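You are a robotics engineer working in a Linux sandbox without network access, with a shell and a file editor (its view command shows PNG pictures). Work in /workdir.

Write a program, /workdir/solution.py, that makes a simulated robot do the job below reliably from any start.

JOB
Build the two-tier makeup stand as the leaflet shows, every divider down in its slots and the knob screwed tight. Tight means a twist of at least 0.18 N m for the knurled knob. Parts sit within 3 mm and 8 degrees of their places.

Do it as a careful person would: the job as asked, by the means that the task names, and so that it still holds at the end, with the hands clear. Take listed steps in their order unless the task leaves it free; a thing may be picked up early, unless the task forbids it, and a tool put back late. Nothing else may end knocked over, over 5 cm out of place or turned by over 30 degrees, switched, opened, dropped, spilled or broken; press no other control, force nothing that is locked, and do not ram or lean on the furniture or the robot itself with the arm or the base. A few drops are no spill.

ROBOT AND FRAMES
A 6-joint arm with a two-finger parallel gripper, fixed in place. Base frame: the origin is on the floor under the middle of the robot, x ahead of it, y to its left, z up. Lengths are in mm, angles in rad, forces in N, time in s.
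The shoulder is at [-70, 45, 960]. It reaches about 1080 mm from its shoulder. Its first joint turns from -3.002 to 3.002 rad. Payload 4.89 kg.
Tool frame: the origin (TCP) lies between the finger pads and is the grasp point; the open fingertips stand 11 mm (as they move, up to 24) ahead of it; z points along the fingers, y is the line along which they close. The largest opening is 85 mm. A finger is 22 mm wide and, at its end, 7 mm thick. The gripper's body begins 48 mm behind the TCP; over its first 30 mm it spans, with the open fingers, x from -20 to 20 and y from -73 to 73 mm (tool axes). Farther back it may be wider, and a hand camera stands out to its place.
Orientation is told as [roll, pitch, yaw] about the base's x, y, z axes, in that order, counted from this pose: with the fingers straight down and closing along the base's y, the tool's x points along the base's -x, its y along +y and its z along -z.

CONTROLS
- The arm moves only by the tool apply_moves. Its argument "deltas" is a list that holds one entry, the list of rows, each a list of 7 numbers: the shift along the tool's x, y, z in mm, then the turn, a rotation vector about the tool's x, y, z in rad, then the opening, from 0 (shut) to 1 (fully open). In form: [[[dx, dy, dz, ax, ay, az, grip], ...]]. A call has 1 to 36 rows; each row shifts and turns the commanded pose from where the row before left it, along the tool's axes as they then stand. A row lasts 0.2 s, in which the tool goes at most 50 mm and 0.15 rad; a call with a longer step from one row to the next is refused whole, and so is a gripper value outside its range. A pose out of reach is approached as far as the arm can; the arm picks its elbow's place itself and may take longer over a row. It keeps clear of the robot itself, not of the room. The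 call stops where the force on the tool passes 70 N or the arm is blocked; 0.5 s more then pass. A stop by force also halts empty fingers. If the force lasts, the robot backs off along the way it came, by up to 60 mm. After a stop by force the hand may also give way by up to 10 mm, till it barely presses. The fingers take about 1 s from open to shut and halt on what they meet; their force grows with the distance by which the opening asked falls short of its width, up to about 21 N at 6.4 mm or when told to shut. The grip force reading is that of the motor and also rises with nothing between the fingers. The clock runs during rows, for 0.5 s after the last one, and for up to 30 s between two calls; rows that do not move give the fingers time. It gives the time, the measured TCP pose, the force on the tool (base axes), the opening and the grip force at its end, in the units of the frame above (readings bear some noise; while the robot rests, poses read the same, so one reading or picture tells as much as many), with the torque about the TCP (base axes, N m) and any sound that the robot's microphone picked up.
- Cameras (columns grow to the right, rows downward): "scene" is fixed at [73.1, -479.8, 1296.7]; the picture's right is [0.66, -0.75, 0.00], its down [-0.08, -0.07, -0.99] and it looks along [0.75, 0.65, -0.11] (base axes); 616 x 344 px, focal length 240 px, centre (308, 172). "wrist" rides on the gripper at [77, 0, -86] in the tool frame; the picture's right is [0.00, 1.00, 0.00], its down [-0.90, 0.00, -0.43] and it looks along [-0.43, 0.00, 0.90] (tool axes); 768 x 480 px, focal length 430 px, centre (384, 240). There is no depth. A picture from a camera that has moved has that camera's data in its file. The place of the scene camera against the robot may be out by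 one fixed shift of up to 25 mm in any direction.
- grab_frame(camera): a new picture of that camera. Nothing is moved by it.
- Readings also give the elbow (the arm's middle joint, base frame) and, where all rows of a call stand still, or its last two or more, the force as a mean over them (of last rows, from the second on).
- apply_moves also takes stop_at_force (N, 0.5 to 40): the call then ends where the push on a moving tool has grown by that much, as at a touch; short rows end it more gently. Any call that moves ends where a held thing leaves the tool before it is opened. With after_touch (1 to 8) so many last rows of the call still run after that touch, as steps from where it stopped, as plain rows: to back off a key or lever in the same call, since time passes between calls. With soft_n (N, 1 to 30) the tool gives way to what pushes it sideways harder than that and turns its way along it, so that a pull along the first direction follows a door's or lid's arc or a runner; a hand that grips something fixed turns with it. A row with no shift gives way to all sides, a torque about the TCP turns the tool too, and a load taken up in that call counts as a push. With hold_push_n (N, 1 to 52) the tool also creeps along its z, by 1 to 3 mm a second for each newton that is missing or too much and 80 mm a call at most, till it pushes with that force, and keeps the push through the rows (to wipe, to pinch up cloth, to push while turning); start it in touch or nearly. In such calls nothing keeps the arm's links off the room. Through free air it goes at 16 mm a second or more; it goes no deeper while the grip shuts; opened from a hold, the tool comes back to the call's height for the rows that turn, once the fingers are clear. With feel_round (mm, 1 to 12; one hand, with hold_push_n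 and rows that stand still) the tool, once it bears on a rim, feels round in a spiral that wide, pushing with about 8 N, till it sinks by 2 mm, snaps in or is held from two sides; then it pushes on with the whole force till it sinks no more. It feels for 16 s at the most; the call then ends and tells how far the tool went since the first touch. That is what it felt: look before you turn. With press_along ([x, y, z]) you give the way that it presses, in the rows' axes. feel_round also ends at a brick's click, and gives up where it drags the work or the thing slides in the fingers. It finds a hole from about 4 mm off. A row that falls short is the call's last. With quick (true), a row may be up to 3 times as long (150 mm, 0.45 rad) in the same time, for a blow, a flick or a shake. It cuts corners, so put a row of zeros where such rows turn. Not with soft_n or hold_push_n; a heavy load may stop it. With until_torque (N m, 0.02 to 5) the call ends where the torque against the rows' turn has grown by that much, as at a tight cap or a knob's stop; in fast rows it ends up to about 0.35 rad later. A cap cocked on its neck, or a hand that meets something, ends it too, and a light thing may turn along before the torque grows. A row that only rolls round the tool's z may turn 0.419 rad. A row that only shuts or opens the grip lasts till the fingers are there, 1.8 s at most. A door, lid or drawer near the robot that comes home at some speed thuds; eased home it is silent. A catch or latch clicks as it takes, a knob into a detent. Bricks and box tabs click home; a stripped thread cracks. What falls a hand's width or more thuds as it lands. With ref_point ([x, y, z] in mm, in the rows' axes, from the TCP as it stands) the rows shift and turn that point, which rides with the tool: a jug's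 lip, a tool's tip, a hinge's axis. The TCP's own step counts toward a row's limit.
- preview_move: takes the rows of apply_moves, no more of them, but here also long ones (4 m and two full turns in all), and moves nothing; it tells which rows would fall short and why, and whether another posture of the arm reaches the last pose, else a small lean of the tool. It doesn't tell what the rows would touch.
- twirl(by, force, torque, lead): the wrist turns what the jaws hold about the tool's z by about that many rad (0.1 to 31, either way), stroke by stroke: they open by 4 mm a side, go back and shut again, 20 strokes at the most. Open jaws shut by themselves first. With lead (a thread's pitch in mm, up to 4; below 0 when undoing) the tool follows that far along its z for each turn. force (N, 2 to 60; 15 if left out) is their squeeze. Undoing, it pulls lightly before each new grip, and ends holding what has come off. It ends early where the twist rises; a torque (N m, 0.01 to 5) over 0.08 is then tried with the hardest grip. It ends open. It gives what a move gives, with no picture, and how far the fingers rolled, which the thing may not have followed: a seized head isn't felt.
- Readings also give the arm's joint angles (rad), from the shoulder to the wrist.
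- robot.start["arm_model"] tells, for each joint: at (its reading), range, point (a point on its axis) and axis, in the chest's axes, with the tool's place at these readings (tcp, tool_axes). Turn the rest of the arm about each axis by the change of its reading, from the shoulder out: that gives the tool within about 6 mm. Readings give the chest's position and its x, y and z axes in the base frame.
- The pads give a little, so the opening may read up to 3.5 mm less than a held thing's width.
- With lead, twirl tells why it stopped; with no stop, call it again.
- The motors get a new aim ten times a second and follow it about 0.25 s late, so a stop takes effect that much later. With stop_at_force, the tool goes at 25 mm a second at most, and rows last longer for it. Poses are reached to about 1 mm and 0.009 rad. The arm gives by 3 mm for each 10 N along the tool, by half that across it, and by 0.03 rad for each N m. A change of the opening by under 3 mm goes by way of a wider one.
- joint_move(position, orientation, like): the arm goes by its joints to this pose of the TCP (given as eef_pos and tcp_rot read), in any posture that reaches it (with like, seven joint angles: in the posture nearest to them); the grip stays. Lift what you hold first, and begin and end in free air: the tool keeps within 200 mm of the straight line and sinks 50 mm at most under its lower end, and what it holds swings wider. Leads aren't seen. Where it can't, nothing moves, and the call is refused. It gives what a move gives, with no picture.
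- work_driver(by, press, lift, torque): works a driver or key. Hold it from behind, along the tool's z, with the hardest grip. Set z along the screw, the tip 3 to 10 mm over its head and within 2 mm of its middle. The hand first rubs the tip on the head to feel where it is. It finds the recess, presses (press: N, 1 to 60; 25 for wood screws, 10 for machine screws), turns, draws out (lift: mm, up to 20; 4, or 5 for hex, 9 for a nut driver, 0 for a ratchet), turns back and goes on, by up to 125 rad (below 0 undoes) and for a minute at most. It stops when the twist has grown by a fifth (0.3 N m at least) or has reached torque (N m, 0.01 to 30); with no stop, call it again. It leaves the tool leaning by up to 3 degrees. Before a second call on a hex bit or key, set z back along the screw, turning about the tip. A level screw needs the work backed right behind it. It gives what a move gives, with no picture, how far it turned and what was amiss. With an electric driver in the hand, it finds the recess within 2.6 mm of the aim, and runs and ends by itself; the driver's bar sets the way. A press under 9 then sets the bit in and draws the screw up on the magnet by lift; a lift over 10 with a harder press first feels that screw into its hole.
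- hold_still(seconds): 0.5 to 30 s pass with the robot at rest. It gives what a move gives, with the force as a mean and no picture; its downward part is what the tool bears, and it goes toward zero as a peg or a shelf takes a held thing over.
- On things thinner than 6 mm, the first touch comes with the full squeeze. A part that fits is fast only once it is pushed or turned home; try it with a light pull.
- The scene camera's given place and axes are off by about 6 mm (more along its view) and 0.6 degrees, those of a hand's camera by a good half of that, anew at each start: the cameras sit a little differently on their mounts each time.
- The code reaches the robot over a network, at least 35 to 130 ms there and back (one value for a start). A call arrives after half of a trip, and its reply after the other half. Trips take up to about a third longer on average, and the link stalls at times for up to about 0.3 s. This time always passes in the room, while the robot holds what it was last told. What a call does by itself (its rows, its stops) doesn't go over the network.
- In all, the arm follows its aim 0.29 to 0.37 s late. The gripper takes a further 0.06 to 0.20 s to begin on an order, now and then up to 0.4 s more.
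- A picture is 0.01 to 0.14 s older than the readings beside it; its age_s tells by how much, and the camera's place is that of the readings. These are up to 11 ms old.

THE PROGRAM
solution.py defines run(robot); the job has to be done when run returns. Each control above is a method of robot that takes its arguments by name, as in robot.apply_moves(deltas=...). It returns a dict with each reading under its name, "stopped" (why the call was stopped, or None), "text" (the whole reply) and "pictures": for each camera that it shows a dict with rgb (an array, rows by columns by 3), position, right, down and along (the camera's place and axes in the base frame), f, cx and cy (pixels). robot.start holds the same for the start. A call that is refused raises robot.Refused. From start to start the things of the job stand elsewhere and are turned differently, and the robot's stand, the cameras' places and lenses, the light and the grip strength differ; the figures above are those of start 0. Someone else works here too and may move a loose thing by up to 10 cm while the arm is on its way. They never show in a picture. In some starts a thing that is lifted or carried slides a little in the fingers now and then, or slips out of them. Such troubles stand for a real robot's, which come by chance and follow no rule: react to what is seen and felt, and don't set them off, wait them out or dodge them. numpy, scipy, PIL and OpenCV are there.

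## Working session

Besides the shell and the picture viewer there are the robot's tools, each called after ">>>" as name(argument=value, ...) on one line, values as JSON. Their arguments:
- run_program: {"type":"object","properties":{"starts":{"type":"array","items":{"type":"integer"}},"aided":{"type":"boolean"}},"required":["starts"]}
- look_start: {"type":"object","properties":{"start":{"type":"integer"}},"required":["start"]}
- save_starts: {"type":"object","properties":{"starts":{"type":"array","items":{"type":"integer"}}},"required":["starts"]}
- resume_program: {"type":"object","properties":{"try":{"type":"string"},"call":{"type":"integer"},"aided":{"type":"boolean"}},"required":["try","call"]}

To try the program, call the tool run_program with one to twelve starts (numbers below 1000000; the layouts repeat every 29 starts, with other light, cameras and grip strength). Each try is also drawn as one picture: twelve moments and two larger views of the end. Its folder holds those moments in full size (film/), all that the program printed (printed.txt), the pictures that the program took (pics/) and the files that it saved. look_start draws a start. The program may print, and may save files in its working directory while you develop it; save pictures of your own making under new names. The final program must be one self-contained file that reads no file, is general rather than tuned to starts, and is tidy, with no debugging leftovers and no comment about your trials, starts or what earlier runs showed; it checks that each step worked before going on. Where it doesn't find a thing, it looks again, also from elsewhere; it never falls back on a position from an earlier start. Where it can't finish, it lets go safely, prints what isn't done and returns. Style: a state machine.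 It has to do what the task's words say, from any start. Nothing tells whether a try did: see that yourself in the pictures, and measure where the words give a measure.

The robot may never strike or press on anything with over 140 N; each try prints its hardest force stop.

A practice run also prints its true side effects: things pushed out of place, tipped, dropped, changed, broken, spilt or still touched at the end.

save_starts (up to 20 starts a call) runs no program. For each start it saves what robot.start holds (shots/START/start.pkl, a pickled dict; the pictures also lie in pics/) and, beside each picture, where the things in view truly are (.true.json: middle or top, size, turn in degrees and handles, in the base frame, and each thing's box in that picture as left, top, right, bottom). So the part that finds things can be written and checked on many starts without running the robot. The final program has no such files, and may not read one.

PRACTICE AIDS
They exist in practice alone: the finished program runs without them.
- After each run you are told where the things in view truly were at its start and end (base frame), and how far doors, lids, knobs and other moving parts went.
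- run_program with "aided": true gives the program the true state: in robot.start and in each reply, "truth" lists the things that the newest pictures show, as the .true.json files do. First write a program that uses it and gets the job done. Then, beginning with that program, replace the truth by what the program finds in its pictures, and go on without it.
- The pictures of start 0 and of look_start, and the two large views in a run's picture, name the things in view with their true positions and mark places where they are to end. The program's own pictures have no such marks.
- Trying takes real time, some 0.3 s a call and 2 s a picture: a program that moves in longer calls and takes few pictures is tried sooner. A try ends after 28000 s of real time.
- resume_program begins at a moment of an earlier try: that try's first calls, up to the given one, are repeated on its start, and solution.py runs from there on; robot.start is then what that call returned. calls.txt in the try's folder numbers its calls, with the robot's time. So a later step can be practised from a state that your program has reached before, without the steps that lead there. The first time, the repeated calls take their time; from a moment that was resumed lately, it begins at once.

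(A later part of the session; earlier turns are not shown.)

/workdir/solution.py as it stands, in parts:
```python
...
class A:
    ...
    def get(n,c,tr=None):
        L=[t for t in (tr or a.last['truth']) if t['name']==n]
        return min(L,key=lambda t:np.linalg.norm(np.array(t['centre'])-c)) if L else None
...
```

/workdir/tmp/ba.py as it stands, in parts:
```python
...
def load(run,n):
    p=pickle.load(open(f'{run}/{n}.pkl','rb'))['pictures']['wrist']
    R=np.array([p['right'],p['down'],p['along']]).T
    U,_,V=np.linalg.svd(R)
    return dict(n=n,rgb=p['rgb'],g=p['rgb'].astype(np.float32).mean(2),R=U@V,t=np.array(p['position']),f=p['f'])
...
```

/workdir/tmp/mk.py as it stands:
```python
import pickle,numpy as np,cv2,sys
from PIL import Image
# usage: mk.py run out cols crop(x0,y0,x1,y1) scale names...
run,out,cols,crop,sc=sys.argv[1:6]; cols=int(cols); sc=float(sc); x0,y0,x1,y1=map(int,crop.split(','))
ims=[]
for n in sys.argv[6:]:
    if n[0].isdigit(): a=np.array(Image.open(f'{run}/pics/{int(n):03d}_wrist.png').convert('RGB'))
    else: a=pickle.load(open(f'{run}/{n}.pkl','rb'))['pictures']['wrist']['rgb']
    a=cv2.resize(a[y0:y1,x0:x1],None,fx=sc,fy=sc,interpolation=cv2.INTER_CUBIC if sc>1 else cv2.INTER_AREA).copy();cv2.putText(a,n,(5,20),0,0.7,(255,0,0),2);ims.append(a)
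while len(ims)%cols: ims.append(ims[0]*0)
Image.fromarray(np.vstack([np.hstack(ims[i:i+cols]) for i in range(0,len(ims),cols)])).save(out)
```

View /workdir/tmp/a.png

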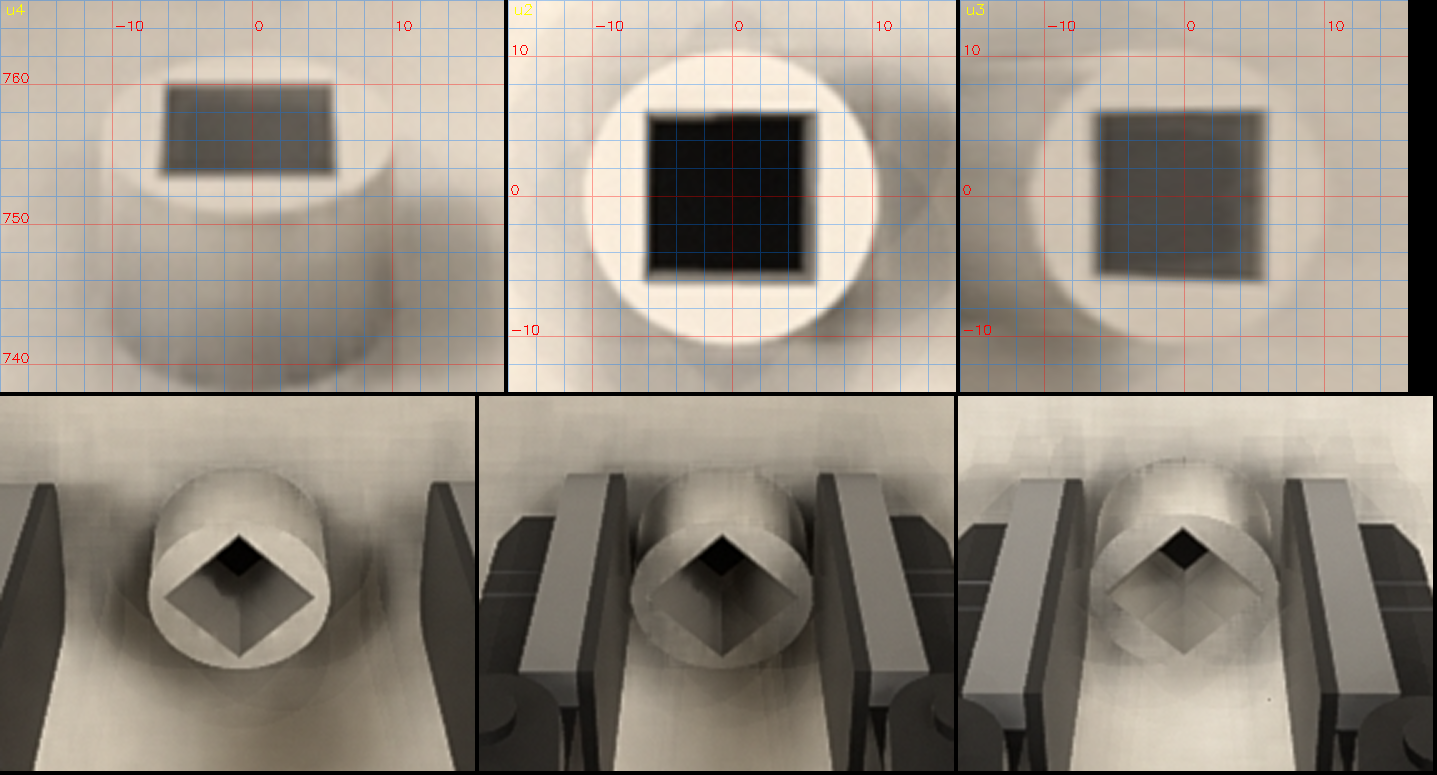

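```bash
cd /workdir; python3 - <<'E'
import json,numpy as np,pickle
np.set_printoptions(precision=0,suppress=True)
for s in range(29):
    T={}
    for ss in (s,s+29):
        if ss>=40: continue
        for c in('scene','wrist'):
            for t in json.load(open(f'shots/{ss}/pics/000_{c}.true.json'))['things']:
                T.setdefault((t['name'],round(t['centre'][0]/20),round(t['centre'][1]/20)),t)
    st=pickle.load(open(f'shots/{s}/start.pkl','rb'))
    p=st['eef_pos'];names=set(k[0] for k in T)
    L=[t for t in T.values() if t['name']=='leaflet']
    B=[t for t in T.values() if t['name']=='stand base'][0]['centre']
    az=[np.degrees(np.arctan2(t['centre'][1],t['centre'][0]-60)) for t in T.values()]
    print(s,'tcp',np.array(p),'az %.0f'%np.degrees(np.arctan2(p[1],p[0]-60)),st['tcp_rot'],'q6 %.2f'%st['joint angles'][6],'parts az %.0f..%.0f'%(min(az),max(az)),'f %.0f'%st['pictures']['wrist']['f'],st['pictures']['wrist']['rgb'].shape[:2],[(t['centre'],t['size'],t['yaw']) for t in L], 'sh',np.array(st['chest position']), np.array(st['arm_model']['joints'][0]['point']) if isinstance(st['arm_model'],dict) and 'joints' in st['arm_model'] else '')
print(st['arm_model'])
E
```

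```text
0 tcp [  72.  445. 1068.] az 89 [0.0, 0.0, 0.0] q6 1.24 parts az 24..72 f 430 (480, 768) [] sh [ -0.  -0. 960.] 
1 tcp [ 467.  445. 1075.] az 48 [0.0, 0.0, 0.0] q6 0.61 parts az 28..74 f 430 (480, 768) [] sh [ -0.   0. 960.] 
2 tcp [171. 569. 986.] az 79 [0.0, 0.0, 0.0] q6 1.15 parts az 33..90 f 430 (480, 768) [] sh [ -0.  -0. 960.] 
3 tcp [ 423.  460. 1070.] az 52 [0.0, 0.0, 0.0] q6 0.67 parts az 30..82 f 430 (480, 768) [] sh [ -0.   0. 960.] 
4 tcp [ 448.  265. 1043.] az 34 [0.0, 0.0, 0.0] q6 0.31 parts az 27..85 f 430 (480, 768) [] sh [  0.  -0. 960.] 
5 tcp [ 543.  146. 1054.] az 17 [0.0, 0.0, 0.0] q6 0.02 parts az 21..79 f 430 (480, 768) [] sh [  0.  -0. 960.] 
6 tcp [382. 498. 991.] az 57 [0.0, 0.0, 0.002] q6 0.77 parts az 24..84 f 430 (480, 768) [] sh [ -0.   0. 960.] 
7 tcp [ 224.  391. 1033.] az 67 [0.0, 0.0, 0.0] q6 0.85 parts az 28..77 f 430 (480, 768) [] sh [ -0.   0. 960.] 
8 tcp [ 552.   96. 1072.] az 11 [0.0, 0.0, 0.002] q6 -0.08 parts az 23..79 f 430 (480, 768) [] sh [  0.   0. 960.] 
9 tcp [ 527.  191. 1018.] az 22 [0.0, 0.0, 0.0] q6 0.12 parts az 15..74 f 430 (480, 768) [] sh [  0.  -0. 960.] 
10 tcp [ 214.  392. 1019.] az 69 [0.0, 0.0, 0.0] q6 0.87 parts az 19..75 f 430 (480, 768) [] sh [ -0.  -0. 960.] 
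11 tcp [ 172.  396. 1049.] az 74 [0.0, 0.0, 0.0] q6 0.96 parts az 29..85 f 430 (480, 768) [] sh [  0.  -0. 960.] 
12 tcp [ 486. -166. 1035.] az -21 [0.0, 0.0, 0.0] q6 -0.67 parts az -40..16 f 430 (480, 768) [] sh [  0.   0. 960.] 
13 tcp [ 433.  351. 1010.] az 43 [0.0, 0.0, 0.0] q6 0.49 parts az 22..82 f 430 (480, 768) [] sh [ -0.   0. 960.] 
14 tcp [ 431.  457. 1085.] az 51 [0.0, 0.0, 0.0] q6 0.66 parts az 38..92 f 430 (480, 768) [] sh [  0.  -0. 960.] 
15 tcp [258. 539. 994.] az 70 [0.0, 0.0, 0.0] q6 0.98 parts az 27..83 f 430 (480, 768) [] sh [ -0.  -0. 960.] 
16 tcp [ 331.  471. 1056.] az 60 [0.0, 0.0, 0.0] q6 0.80 parts az 19..72 f 430 (480, 768) [] sh [  0.  -0. 960.] 
17 tcp [470. 321. 995.] az 38 [0.0, 0.002, 0.002] q6 0.40 parts az 18..88 f 430 (480, 768) [] sh [ -0.  -0. 960.] 
18 tcp [ 423.  421. 1088.] az 49 [0.0, 0.0, 0.0] q6 0.62 parts az 21..72 f 430 (480, 768) [] sh [  0.  -0. 960.] 
19 tcp [ 532.  178. 1076.] az 21 [0.0, 0.0, 0.0] q6 0.09 parts az 33..82 f 430 (480, 768) [] sh [  0.   0. 960.] 
20 tcp [548. 119. 986.] az 14 [0.0, 0.0, 0.0] q6 -0.03 parts az 25..75 f 430 (480, 768) [] sh [  0.  -0. 960.] 
21 tcp [ 42. 430. 997.] az 92 [0.0, 0.0, 0.0] q6 1.30 parts az 18..69 f 430 (480, 768) [] sh [  0.  -0. 960.] 
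22 tcp [ 248.  403. 1051.] az 65 [0.0, 0.0, 0.002] q6 0.83 parts az 27..91 f 430 (480, 768) [] sh [  0.  -0. 960.] 
23 tcp [ 252.  552. 1066.] az 71 [0.0, 0.0, 0.0] q6 1.00 parts az 23..83 f 430 (480, 768) [] sh [  0.  -0. 960.] 
24 tcp [ 537.  335. 1067.] az 35 [0.0, 0.002, 0.001] q6 0.38 parts az 13..74 f 430 (480, 768) [] sh [  0.   0. 960.] 
25 tcp [ 345.  471. 1027.] az 59 [0.0, 0.0, 0.0] q6 0.78 parts az 21..83 f 430 (480, 768) [] sh [ -0.  -0. 960.] 
26 tcp [ 280.  534. 1070.] az 68 [0.0, 0.0, 0.002] q6 0.95 parts az 30..77 f 430 (480, 768) [] sh [  0.  -0. 960.] 
27 tcp [  -0.  614. 1034.] az 96 [0.0, 0.0, 0.0] q6 1.45 parts az 27..76 f 430 (480, 768) [] sh [ -0.  -0. 960.] 
28 tcp [ 419.  311. 1028.] az 41 [0.0, 0.0, 0.002] q6 0.43 parts az 34..87 f 430 (480, 768) [] sh [ -0.   0. 960.] 
{'at': [0.42795, -0.04416, 0.0, 1.91236, 1.86768, 1.5701, 0.42726], 'range': [[-2.96706, 2.96706], [-1.65806, 1.95477], [0.0, 0.0], [0.03491, 2.86234], [-1.15192, 4.76475], [-2.96706, 2.96706], [-3.05433, 3.05433]], 'point': [[60.0, 0.0, 0.0], [2.7, 125.6, 0.0], [2.7, 125.6, 0.0], [40.1, -1.4, 424.6], [381.0, 154.2, 309.7], [328.3, 269.7, 309.7], [419.2, 311.2, 209.7]], 'axis': [[0.0, 0.0, 1.0], [-0.4151, 0.9098, 0.0], [0.0, 0.0, 0.0], [-0.4151, 0.9098, 0.0], [0.4151, -0.9098, 0.0], [-0.9098, -0.4151, 0.0006], [-0.0008, 0.0003, -1.0]], 'slides': [False, False, False, False, False, False, False], 'tcp': [419.1, 311.3, 67.6], 'tool_axes': [[-1.0, -0.0007, 0.0008], [-0.0007, 1.0, 0.0003], [-0.0008, 0.0003, -1.0]]}
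```

```bash
cd /workdir; python3 - <<'E'
import sys;sys.path.insert(0,'tmp')
from geo import *
import pickle,json
for n in ['k0','k1','k2','t0','t1','t2','d0','d1']:
    v=load(run,n);print(n,v['t'],v['R'][:,2])
r=pickle.load(open(run+'/t0.pkl','rb'));print([(t['name'],t['centre'],t['yaw']) for t in r.get('truth',[])])
E
python3 tmp/mk.py runs/005_start2 tmp/a.png 4 0,0,768,480 0.5 k0 k1 k2 d0 d1 t0 t1 t2 g0 g2 g4 g6
```

```text
k0 [ 89.5 587.1 888.3] [-0.22   0.384 -0.897]
k1 [ 57.2 639.7 890.8] [ 0.002 -0.002 -1.   ]
k2 [117.1 537.9 833. ] [-0.433  0.751 -0.498]
t0 [191.3 825.9 934. ] [ 0.262  0.351 -0.899]
t1 [143.3 760.7 871.6] [ 0.519  0.69  -0.504]
t2 [255.1 748.2 895.9] [-0.105  0.763 -0.637]
d0 [108.  802.  871.5] [-0.221  0.383 -0.897]
d1 [138.5 747.1 821.6] [-0.432  0.753 -0.497]
[('stand base', [309.0, 590.0, 811.0], -64.0), ('tall hub', [435.0, 706.0, 771.0], 80.0), ('short hub', [427.0, 413.0, 755.0], -140.0), ('upper tier', [570.0, 337.0, 749.0], 89.0), ('tall divider', [193.0, 918.0, 776.0], 53.0), ('tall divider', [221.0, 896.0, 776.0], 53.0), ('tall divider', [250.0, 874.0, 776.0], 53.0), ('tall divider', [279.0, 853.0, 776.0], 53.0), ('short divider', [632.0, 578.0, 766.0], 39.0), ('short divider', [655.0, 550.0, 766.0], 39.0), ('short divider', [678.0, 522.0, 766.0], 39.0), ('short divider', [701.0, 494.0, 766.0], 39.0), ('top disc', [78.0, 852.0, 744.0], 143.0), ('knurled knob', [58.0, 639.0, 752.0], 119.0), ('divider holder', [236.0, 885.0, 749.0], -37.0), ('leaflet', [585.0, 862.0, 873.0], -46.0)]
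```

View /workdir/tmp/a.png

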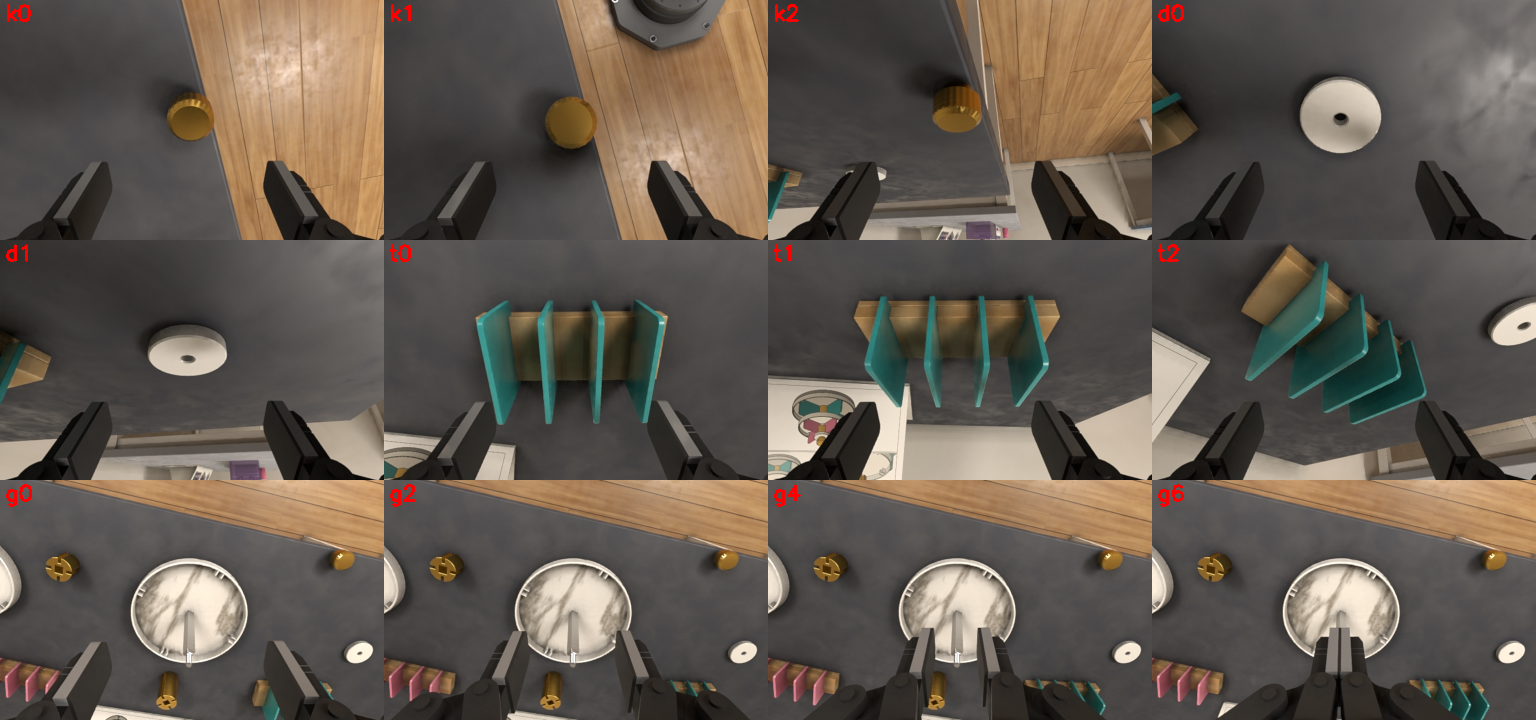

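```bash
mkdir -p /workdir/src; cd /workdir; cat > src/a_geometry.py <<'E'
"""Builds the two-tier makeup stand of the leaflet and screws its knob tight.

The program is a state machine (class Job). It finds every part with the wrist
camera, which it first calibrates on the rim of the stand's base, and fits the
parts in the leaflet's order. Lengths are in mm, angles in rad, forces in N.
A pose is a 4 x 4 matrix in the robot's base frame.
"""
import itertools

import cv2
import numpy as np
from scipy.optimize import least_squares
from scipy.spatial.transform import Rotation

# ------------------------------------------------------------------ geometry

UP = np.array([0.0, 0.0, 1.0])
QUARTER = np.pi / 2
FINGERS_DOWN = np.diag([-1.0, 1.0, -1.0])


def frame(position=(0, 0, 0), axes=np.eye(3)):
    pose = np.eye(4)
    pose[:3, :3], pose[:3, 3] = axes, position
    return pose


def turn(vector):
    return Rotation.from_rotvec(vector).as_matrix()


def turn_between(start, goal):
    """The rotation vector, in the axes of start, that leads to goal."""
    return Rotation.from_matrix(start[:3, :3].T @ goal[:3, :3]).as_rotvec()


def upright(position, yaw=0.0):
    return frame(position, turn(yaw * UP))


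def shifted(pose, shift):
    return frame(pose[:3, 3] + shift, pose[:3, :3])


def turned(pose, vector, about):
    rotation = turn(vector)
    return frame(about + rotation @ (pose[:3, 3] - about), rotation @ pose[:3, :3])


def apply(pose, points):
    return np.asarray(points, float) @ pose[:3, :3].T + pose[:3, 3]


def inverse(pose):
    return frame(-pose[:3, :3].T @ pose[:3, 3], pose[:3, :3].T)


def direction(angle):
    return np.array([np.cos(angle), np.sin(angle), 0.0])


def wrap(angle, period=2 * np.pi):
    return (angle + period / 2) % period - period / 2


def yaw_of(pose):
    return np.arctan2(pose[1, 0], pose[0, 0])


def gap(first, second):
    """The level distance between two points."""
    return np.hypot(first[0] - second[0], first[1] - second[1])


def attitude(heading, lean=0.0, roll=0.0):
    """Tool axes: the camera faces the heading, and the fingers lean toward it."""
    return Rotation.from_euler('xyz', [roll, -lean, heading]).as_matrix() @ FINGERS_DOWN


def heading_lean_roll(pose):
    roll, pitch, yaw = Rotation.from_matrix(pose[:3, :3] @ FINGERS_DOWN).as_euler('xyz')
    return yaw, -pitch, roll


E
cat > src/b_arm.py <<'E'
# ----------------------------------------------------------------------- arm

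FULL_OPENING = 85.0
CAMERA_PLACE = np.array([77.0, 0.0, -86.0])
CAMERA_TILT = 0.445
ARM_LENGTH, WRIST_SIDE, WRIST_LINK, HAND_LENGTH = 817.0, 134.0, 100.0, 242.0
WRIST_RANGE = 2.93
MOST_ROWS = 36


def fingertip(opening):
    """How far the fingertips stand ahead of the TCP."""
    return np.sqrt(57.5 ** 2 - (opening / 2 - 5.6) ** 2) - 33.0


class Arm:
    """Moves the tool to absolute poses by keeping track of the commanded pose."""

    def __init__(self, robot):
        self.robot = robot
        self.reading = robot.start
        self.aim = self.pose
        self.grip = FULL_OPENING
        first_joint = robot.start['arm_model']['point'][0]
        self.shoulder = np.add(robot.start['chest position'], first_joint)

    @property
    def pose(self):
        roll, pitch, yaw = self.reading['tcp_rot']
        return frame(self.reading['eef_pos'], attitude(yaw, -pitch, roll))

    @property
    def opening(self):
        return self.reading['opening']

    @property
    def force(self):
        return np.array(self.reading.get('mean force', self.reading['ft_force']))

    def bearing(self, point):
        return np.arctan2(point[1] - self.shoulder[1], point[0] - self.shoulder[0])

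    def posture(self, pose):
        """The reach that is left at a pose, and the last joint's angle there."""
        along = pose[:3, 2]
        wrist = pose[:3, 3] - HAND_LENGTH * along - self.shoulder
        radius = max(np.hypot(*wrist[:2]), WRIST_SIDE + 1)
        swing = np.arctan2(wrist[1], wrist[0]) - np.arcsin(WRIST_SIDE / radius)
        side = direction(swing + QUARTER)
        link = np.cross(along, side)
        link /= np.linalg.norm(link)
        forearm_end = wrist - WRIST_LINK * link - WRIST_SIDE * side
        twist = np.arctan2(link @ pose[:3, 1], np.cross(link, along) @ pose[:3, 1])
        return ARM_LENGTH - np.linalg.norm(forearm_end), twist

    def reaches(self, pose, margin=8.0):
        spare, twist = self.posture(pose)
        return spare > margin and abs(twist) < WRIST_RANGE

    def within_reach(self, pose):
        """The pose, drawn toward the robot as far as it has to be."""
        for _ in range(100):
            if self.posture(pose)[0] > 6:
                break
            pose = shifted(pose, -5 * direction(self.bearing(pose[:3, 3])))
        return pose

    def follow(self, path, rest=0, guard=None, trust=0.0):
        """Runs one row to each pose of the path; tells whether it got to the end.

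        guard stops the move at that rise of the force. trust is the share of the
        remaining error that is taken as an error of the tracked commanded pose.
        """
        path = [self.aim] + list(path)
        path += path[-1:] * rest
        options = {'stop_at_force': guard} if guard else {}
        for first in range(0, len(path) - 1, MOST_ROWS):
            part = path[first:first + MOST_ROWS + 1]
            rows = [[*apply(inverse(a), b[:3, 3]), *turn_between(a, b), self.grip / FULL_OPENING]
                    for a, b in zip(part, part[1:])]
            self.reading = self.robot.apply_moves(deltas=[np.array(rows).tolist()], **options)
            missed = np.linalg.norm(self.pose[:3, 3] - part[-1][:3, 3])
            if self.reading['stopped'] or missed > 12:
                self.aim = self.stopping_place(part)
                return False
        goal, pose = path[-1], self.pose
        self.aim = frame(goal[:3, 3] + trust * (pose[:3, 3] - goal[:3, 3]),
                         goal[:3, :3] @ turn(0.6 * trust * turn_between(goal, pose)))
        return True

    def stopping_place(self, path):
        """The commanded pose after a move that ended early."""
        here = self.pose[:3, 3]
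        start, way = path[0][:3, 3], path[-1][:3, 3] - path[0][:3, 3]
        on_line = start + way * ((here - start) @ way) / max(way @ way, 1e-9)
        straight = np.linalg.norm(turn_between(path[0], path[-1])) < 0.03
        if straight and np.linalg.norm(on_line - here) < 3:
            return frame(on_line, path[-1][:3, :3])
        return self.pose

    def line(self, goal, step=30.0, rows=1, **options):
        """Moves straight to the goal, by at most step in a row."""
        way, rotation = goal[:3, 3] - self.aim[:3, 3], turn_between(self.aim, goal)
        count = int(np.ceil(max(rows, np.linalg.norm(way) / step, np.linalg.norm(rotation) / 0.13)))
        shares = np.arange(1, count + 1) / count
        return self.follow([frame(self.aim[:3, 3] + s * way, self.aim[:3, :3] @ turn(s * rotation))
                            for s in shares], **options)

    def rise(self, height, step=30.0, **options):
        return self.line(shifted(self.aim, height * UP), step, **options)

    def settle(self, goal, tolerance=0.5, across=None, point=(0, 0, 0), tries=4):
        """Corrects the pose till a point of the tool is at its place, or is so across one line."""
        for _ in range(tries):
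            error = apply(self.pose, point) - apply(goal, point)
            level = np.hypot(*error[:2]) if across is None else abs(error @ across)
            if level < tolerance and np.linalg.norm(error) < 2 * tolerance + 0.4:
                return
            self.aim = shifted(self.aim, 0.7 * (error - apply(self.aim, point) + apply(goal, point)))
            self.line(goal, step=2.0, rows=2)

    def travel(self, goal, height):
        """Goes round the robot to the goal, with the TCP at least at this height on the way."""
        def polar(pose):
            position = pose[:3, 3]
            heading, lean, roll = heading_lean_roll(pose)
            bearing = self.bearing(position)
            ahead = wrap(heading - bearing + self.posture(pose)[1]) - self.posture(pose)[1]
            return np.array([bearing, gap(position, self.shoulder), position[2], ahead, lean, roll])

        def placed(bearing, radius, z, ahead, lean, roll):
            position = self.shoulder * [1, 1, 0] + radius * direction(bearing) + z * UP
            return self.within_reach(frame(position, attitude(bearing + ahead, lean, roll)))

        stops = np.array([polar(self.aim)] * 2 + [polar(goal)] * 2)
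        stops[1:3, 2] = np.maximum(stops[1:3, 2], height)
        path = []
        for a, b in zip(stops, stops[1:]):
            change = np.abs(b - a)
            length = np.linalg.norm([change[0] * max(a[1], b[1]), change[1], change[2]])
            angle = np.linalg.norm([b[0] + b[3] - a[0] - a[3], change[4], change[5]])
            count = int(np.ceil(max(length / 34, angle / 0.125) - 1e-6))
            path += [placed(*(a + (b - a) * (i + 1) / count)) for i in range(count)]
        return self.follow(path or [goal], rest=1, trust=0.2)

    def open(self, opening):
        """Sets the opening (0 shuts the grip) and waits for the fingers."""
        self.grip = opening
        self.follow([self.aim])

    def looking_at(self, target, distance, heading, lean=0.0):
        """The tool's pose at which the wrist camera has the target in its middle."""
        axes = attitude(heading, lean)
        sight = np.array([-np.sin(CAMERA_TILT), 0.0, np.cos(CAMERA_TILT)])
        return frame(target - axes @ (CAMERA_PLACE + distance * sight), axes)


E
cat > src/t_collect.py <<'E'
import pickle
def run(robot):
    arm=Arm(robot); T={}
    def note(tr):
        D={}
        for t in tr: D.setdefault(t['name'],[]).append(t)
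        for k,v in D.items():
            if len(v)>=len(T.get(k,[])): T[k]=v
    note(robot.start['truth'])
    def snap(name,pose,h=940):
        pose=arm.within_reach(pose)
        ok=arm.travel(pose,h)
        r=robot.grab_frame(camera='wrist'); r['state']=dict(arm.reading); note(r['truth']); pickle.dump(r,open(name+'.pkl','wb'))
        print(name,ok,np.round(arm.pose[:3,3]-pose[:3,3],1),round(arm.posture(pose)[0]),round(arm.posture(arm.pose)[1],2),arm.reading['joint angles'][6],arm.reading['joint angles'][3],file=open('log.txt','a'))
    b=arm.bearing(T['stand base'][0]['centre'])+np.random.default_rng(int(robot.start['eef_pos'][0])+999).uniform(-.15,.15)
    az=b+np.radians([-30,-10,10,30])
    if abs(arm.bearing(arm.pose[:3,3])-az[0])>abs(arm.bearing(arm.pose[:3,3])-az[-1]): az=az[::-1]
    for i,a in enumerate(az):
        snap('sur%d'%i,arm.looking_at(arm.shoulder*[1,1,0]+560*direction(a)+1190*UP,0,a,-0.14))
    for i,(h,l,d) in enumerate(((0,0,250),(1.7,0,250),(-1.7,0,250),(0,0.4,290),(0,-0.4,250))):
        c=np.array(T['stand base'][0]['centre'])*[1,1,0]+790*UP
        snap('cal%d'%i,arm.looking_at(c,d,arm.bearing(c)+h,l))
    for n in sorted(('tall hub','short hub','upper tier','top disc','knurled knob','tall divider','short divider'),key=lambda n:arm.bearing(T[n][0]['centre']) if n in T else 0):
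        if n not in T: continue
        c=np.mean([t['centre'] for t in T[n]],0)
        snap(n.replace(' ','_'),arm.looking_at(c,260,arm.bearing(c)))
E
cat src/a_geometry.py src/b_arm.py src/t_collect.py > solution.py; python3 - <<'E'
import pickle,sys
sys.path.insert(0,'/workdir')
from solution import *
class R: start=pickle.load(open('/workdir/shots/28/start.pkl','rb'))
a=Arm(R);print(a.posture(a.pose),R.start['joint angles'], 817-np.sqrt(425**2+392**2+2*425*392*np.cos(R.start['joint angles'][3])))
r=pickle.load(open('/workdir/runs/005_start2/t2.pkl','rb'));print(r.keys())
for n in ['cal4','cal3','cal1']:
    r=pickle.load(open(f'/workdir/runs/011_start13/{n}.pkl','rb'));a.reading=r['state'];q=r['state']['joint angles'];print(a.posture(a.pose),q,817-np.sqrt(425**2+392**2+2*425*392*np.cos(q[3])))
E
```

```text
(np.float64(345.20526438125563), np.float64(0.42598435604515855)) [0.428, -0.044, 0.0, 1.913, 1.868, 1.571, 0.428] 345.32305490501136
dict_keys(['stopped', 'text', 'taken', 'truth', 'pictures', 'state'])
(np.float64(366.51279723222314), np.float64(0.002080392342142416)) [0.703, 0.248, 0.0, 1.976, 2.564, 1.571, 0.003] 366.51184490175854
(np.float64(38.84498248556088), np.float64(-0.0007900130293138278)) [0.702, 0.958, 0.0, 0.621, 1.14, 1.571, 0.0] 39.00285007938976
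(np.float64(189.54296426811118), np.float64(-1.5458763008125274)) [0.651, 0.548, 0.0, 1.393, 1.936, 1.569, -1.546] 189.92814710773223
```

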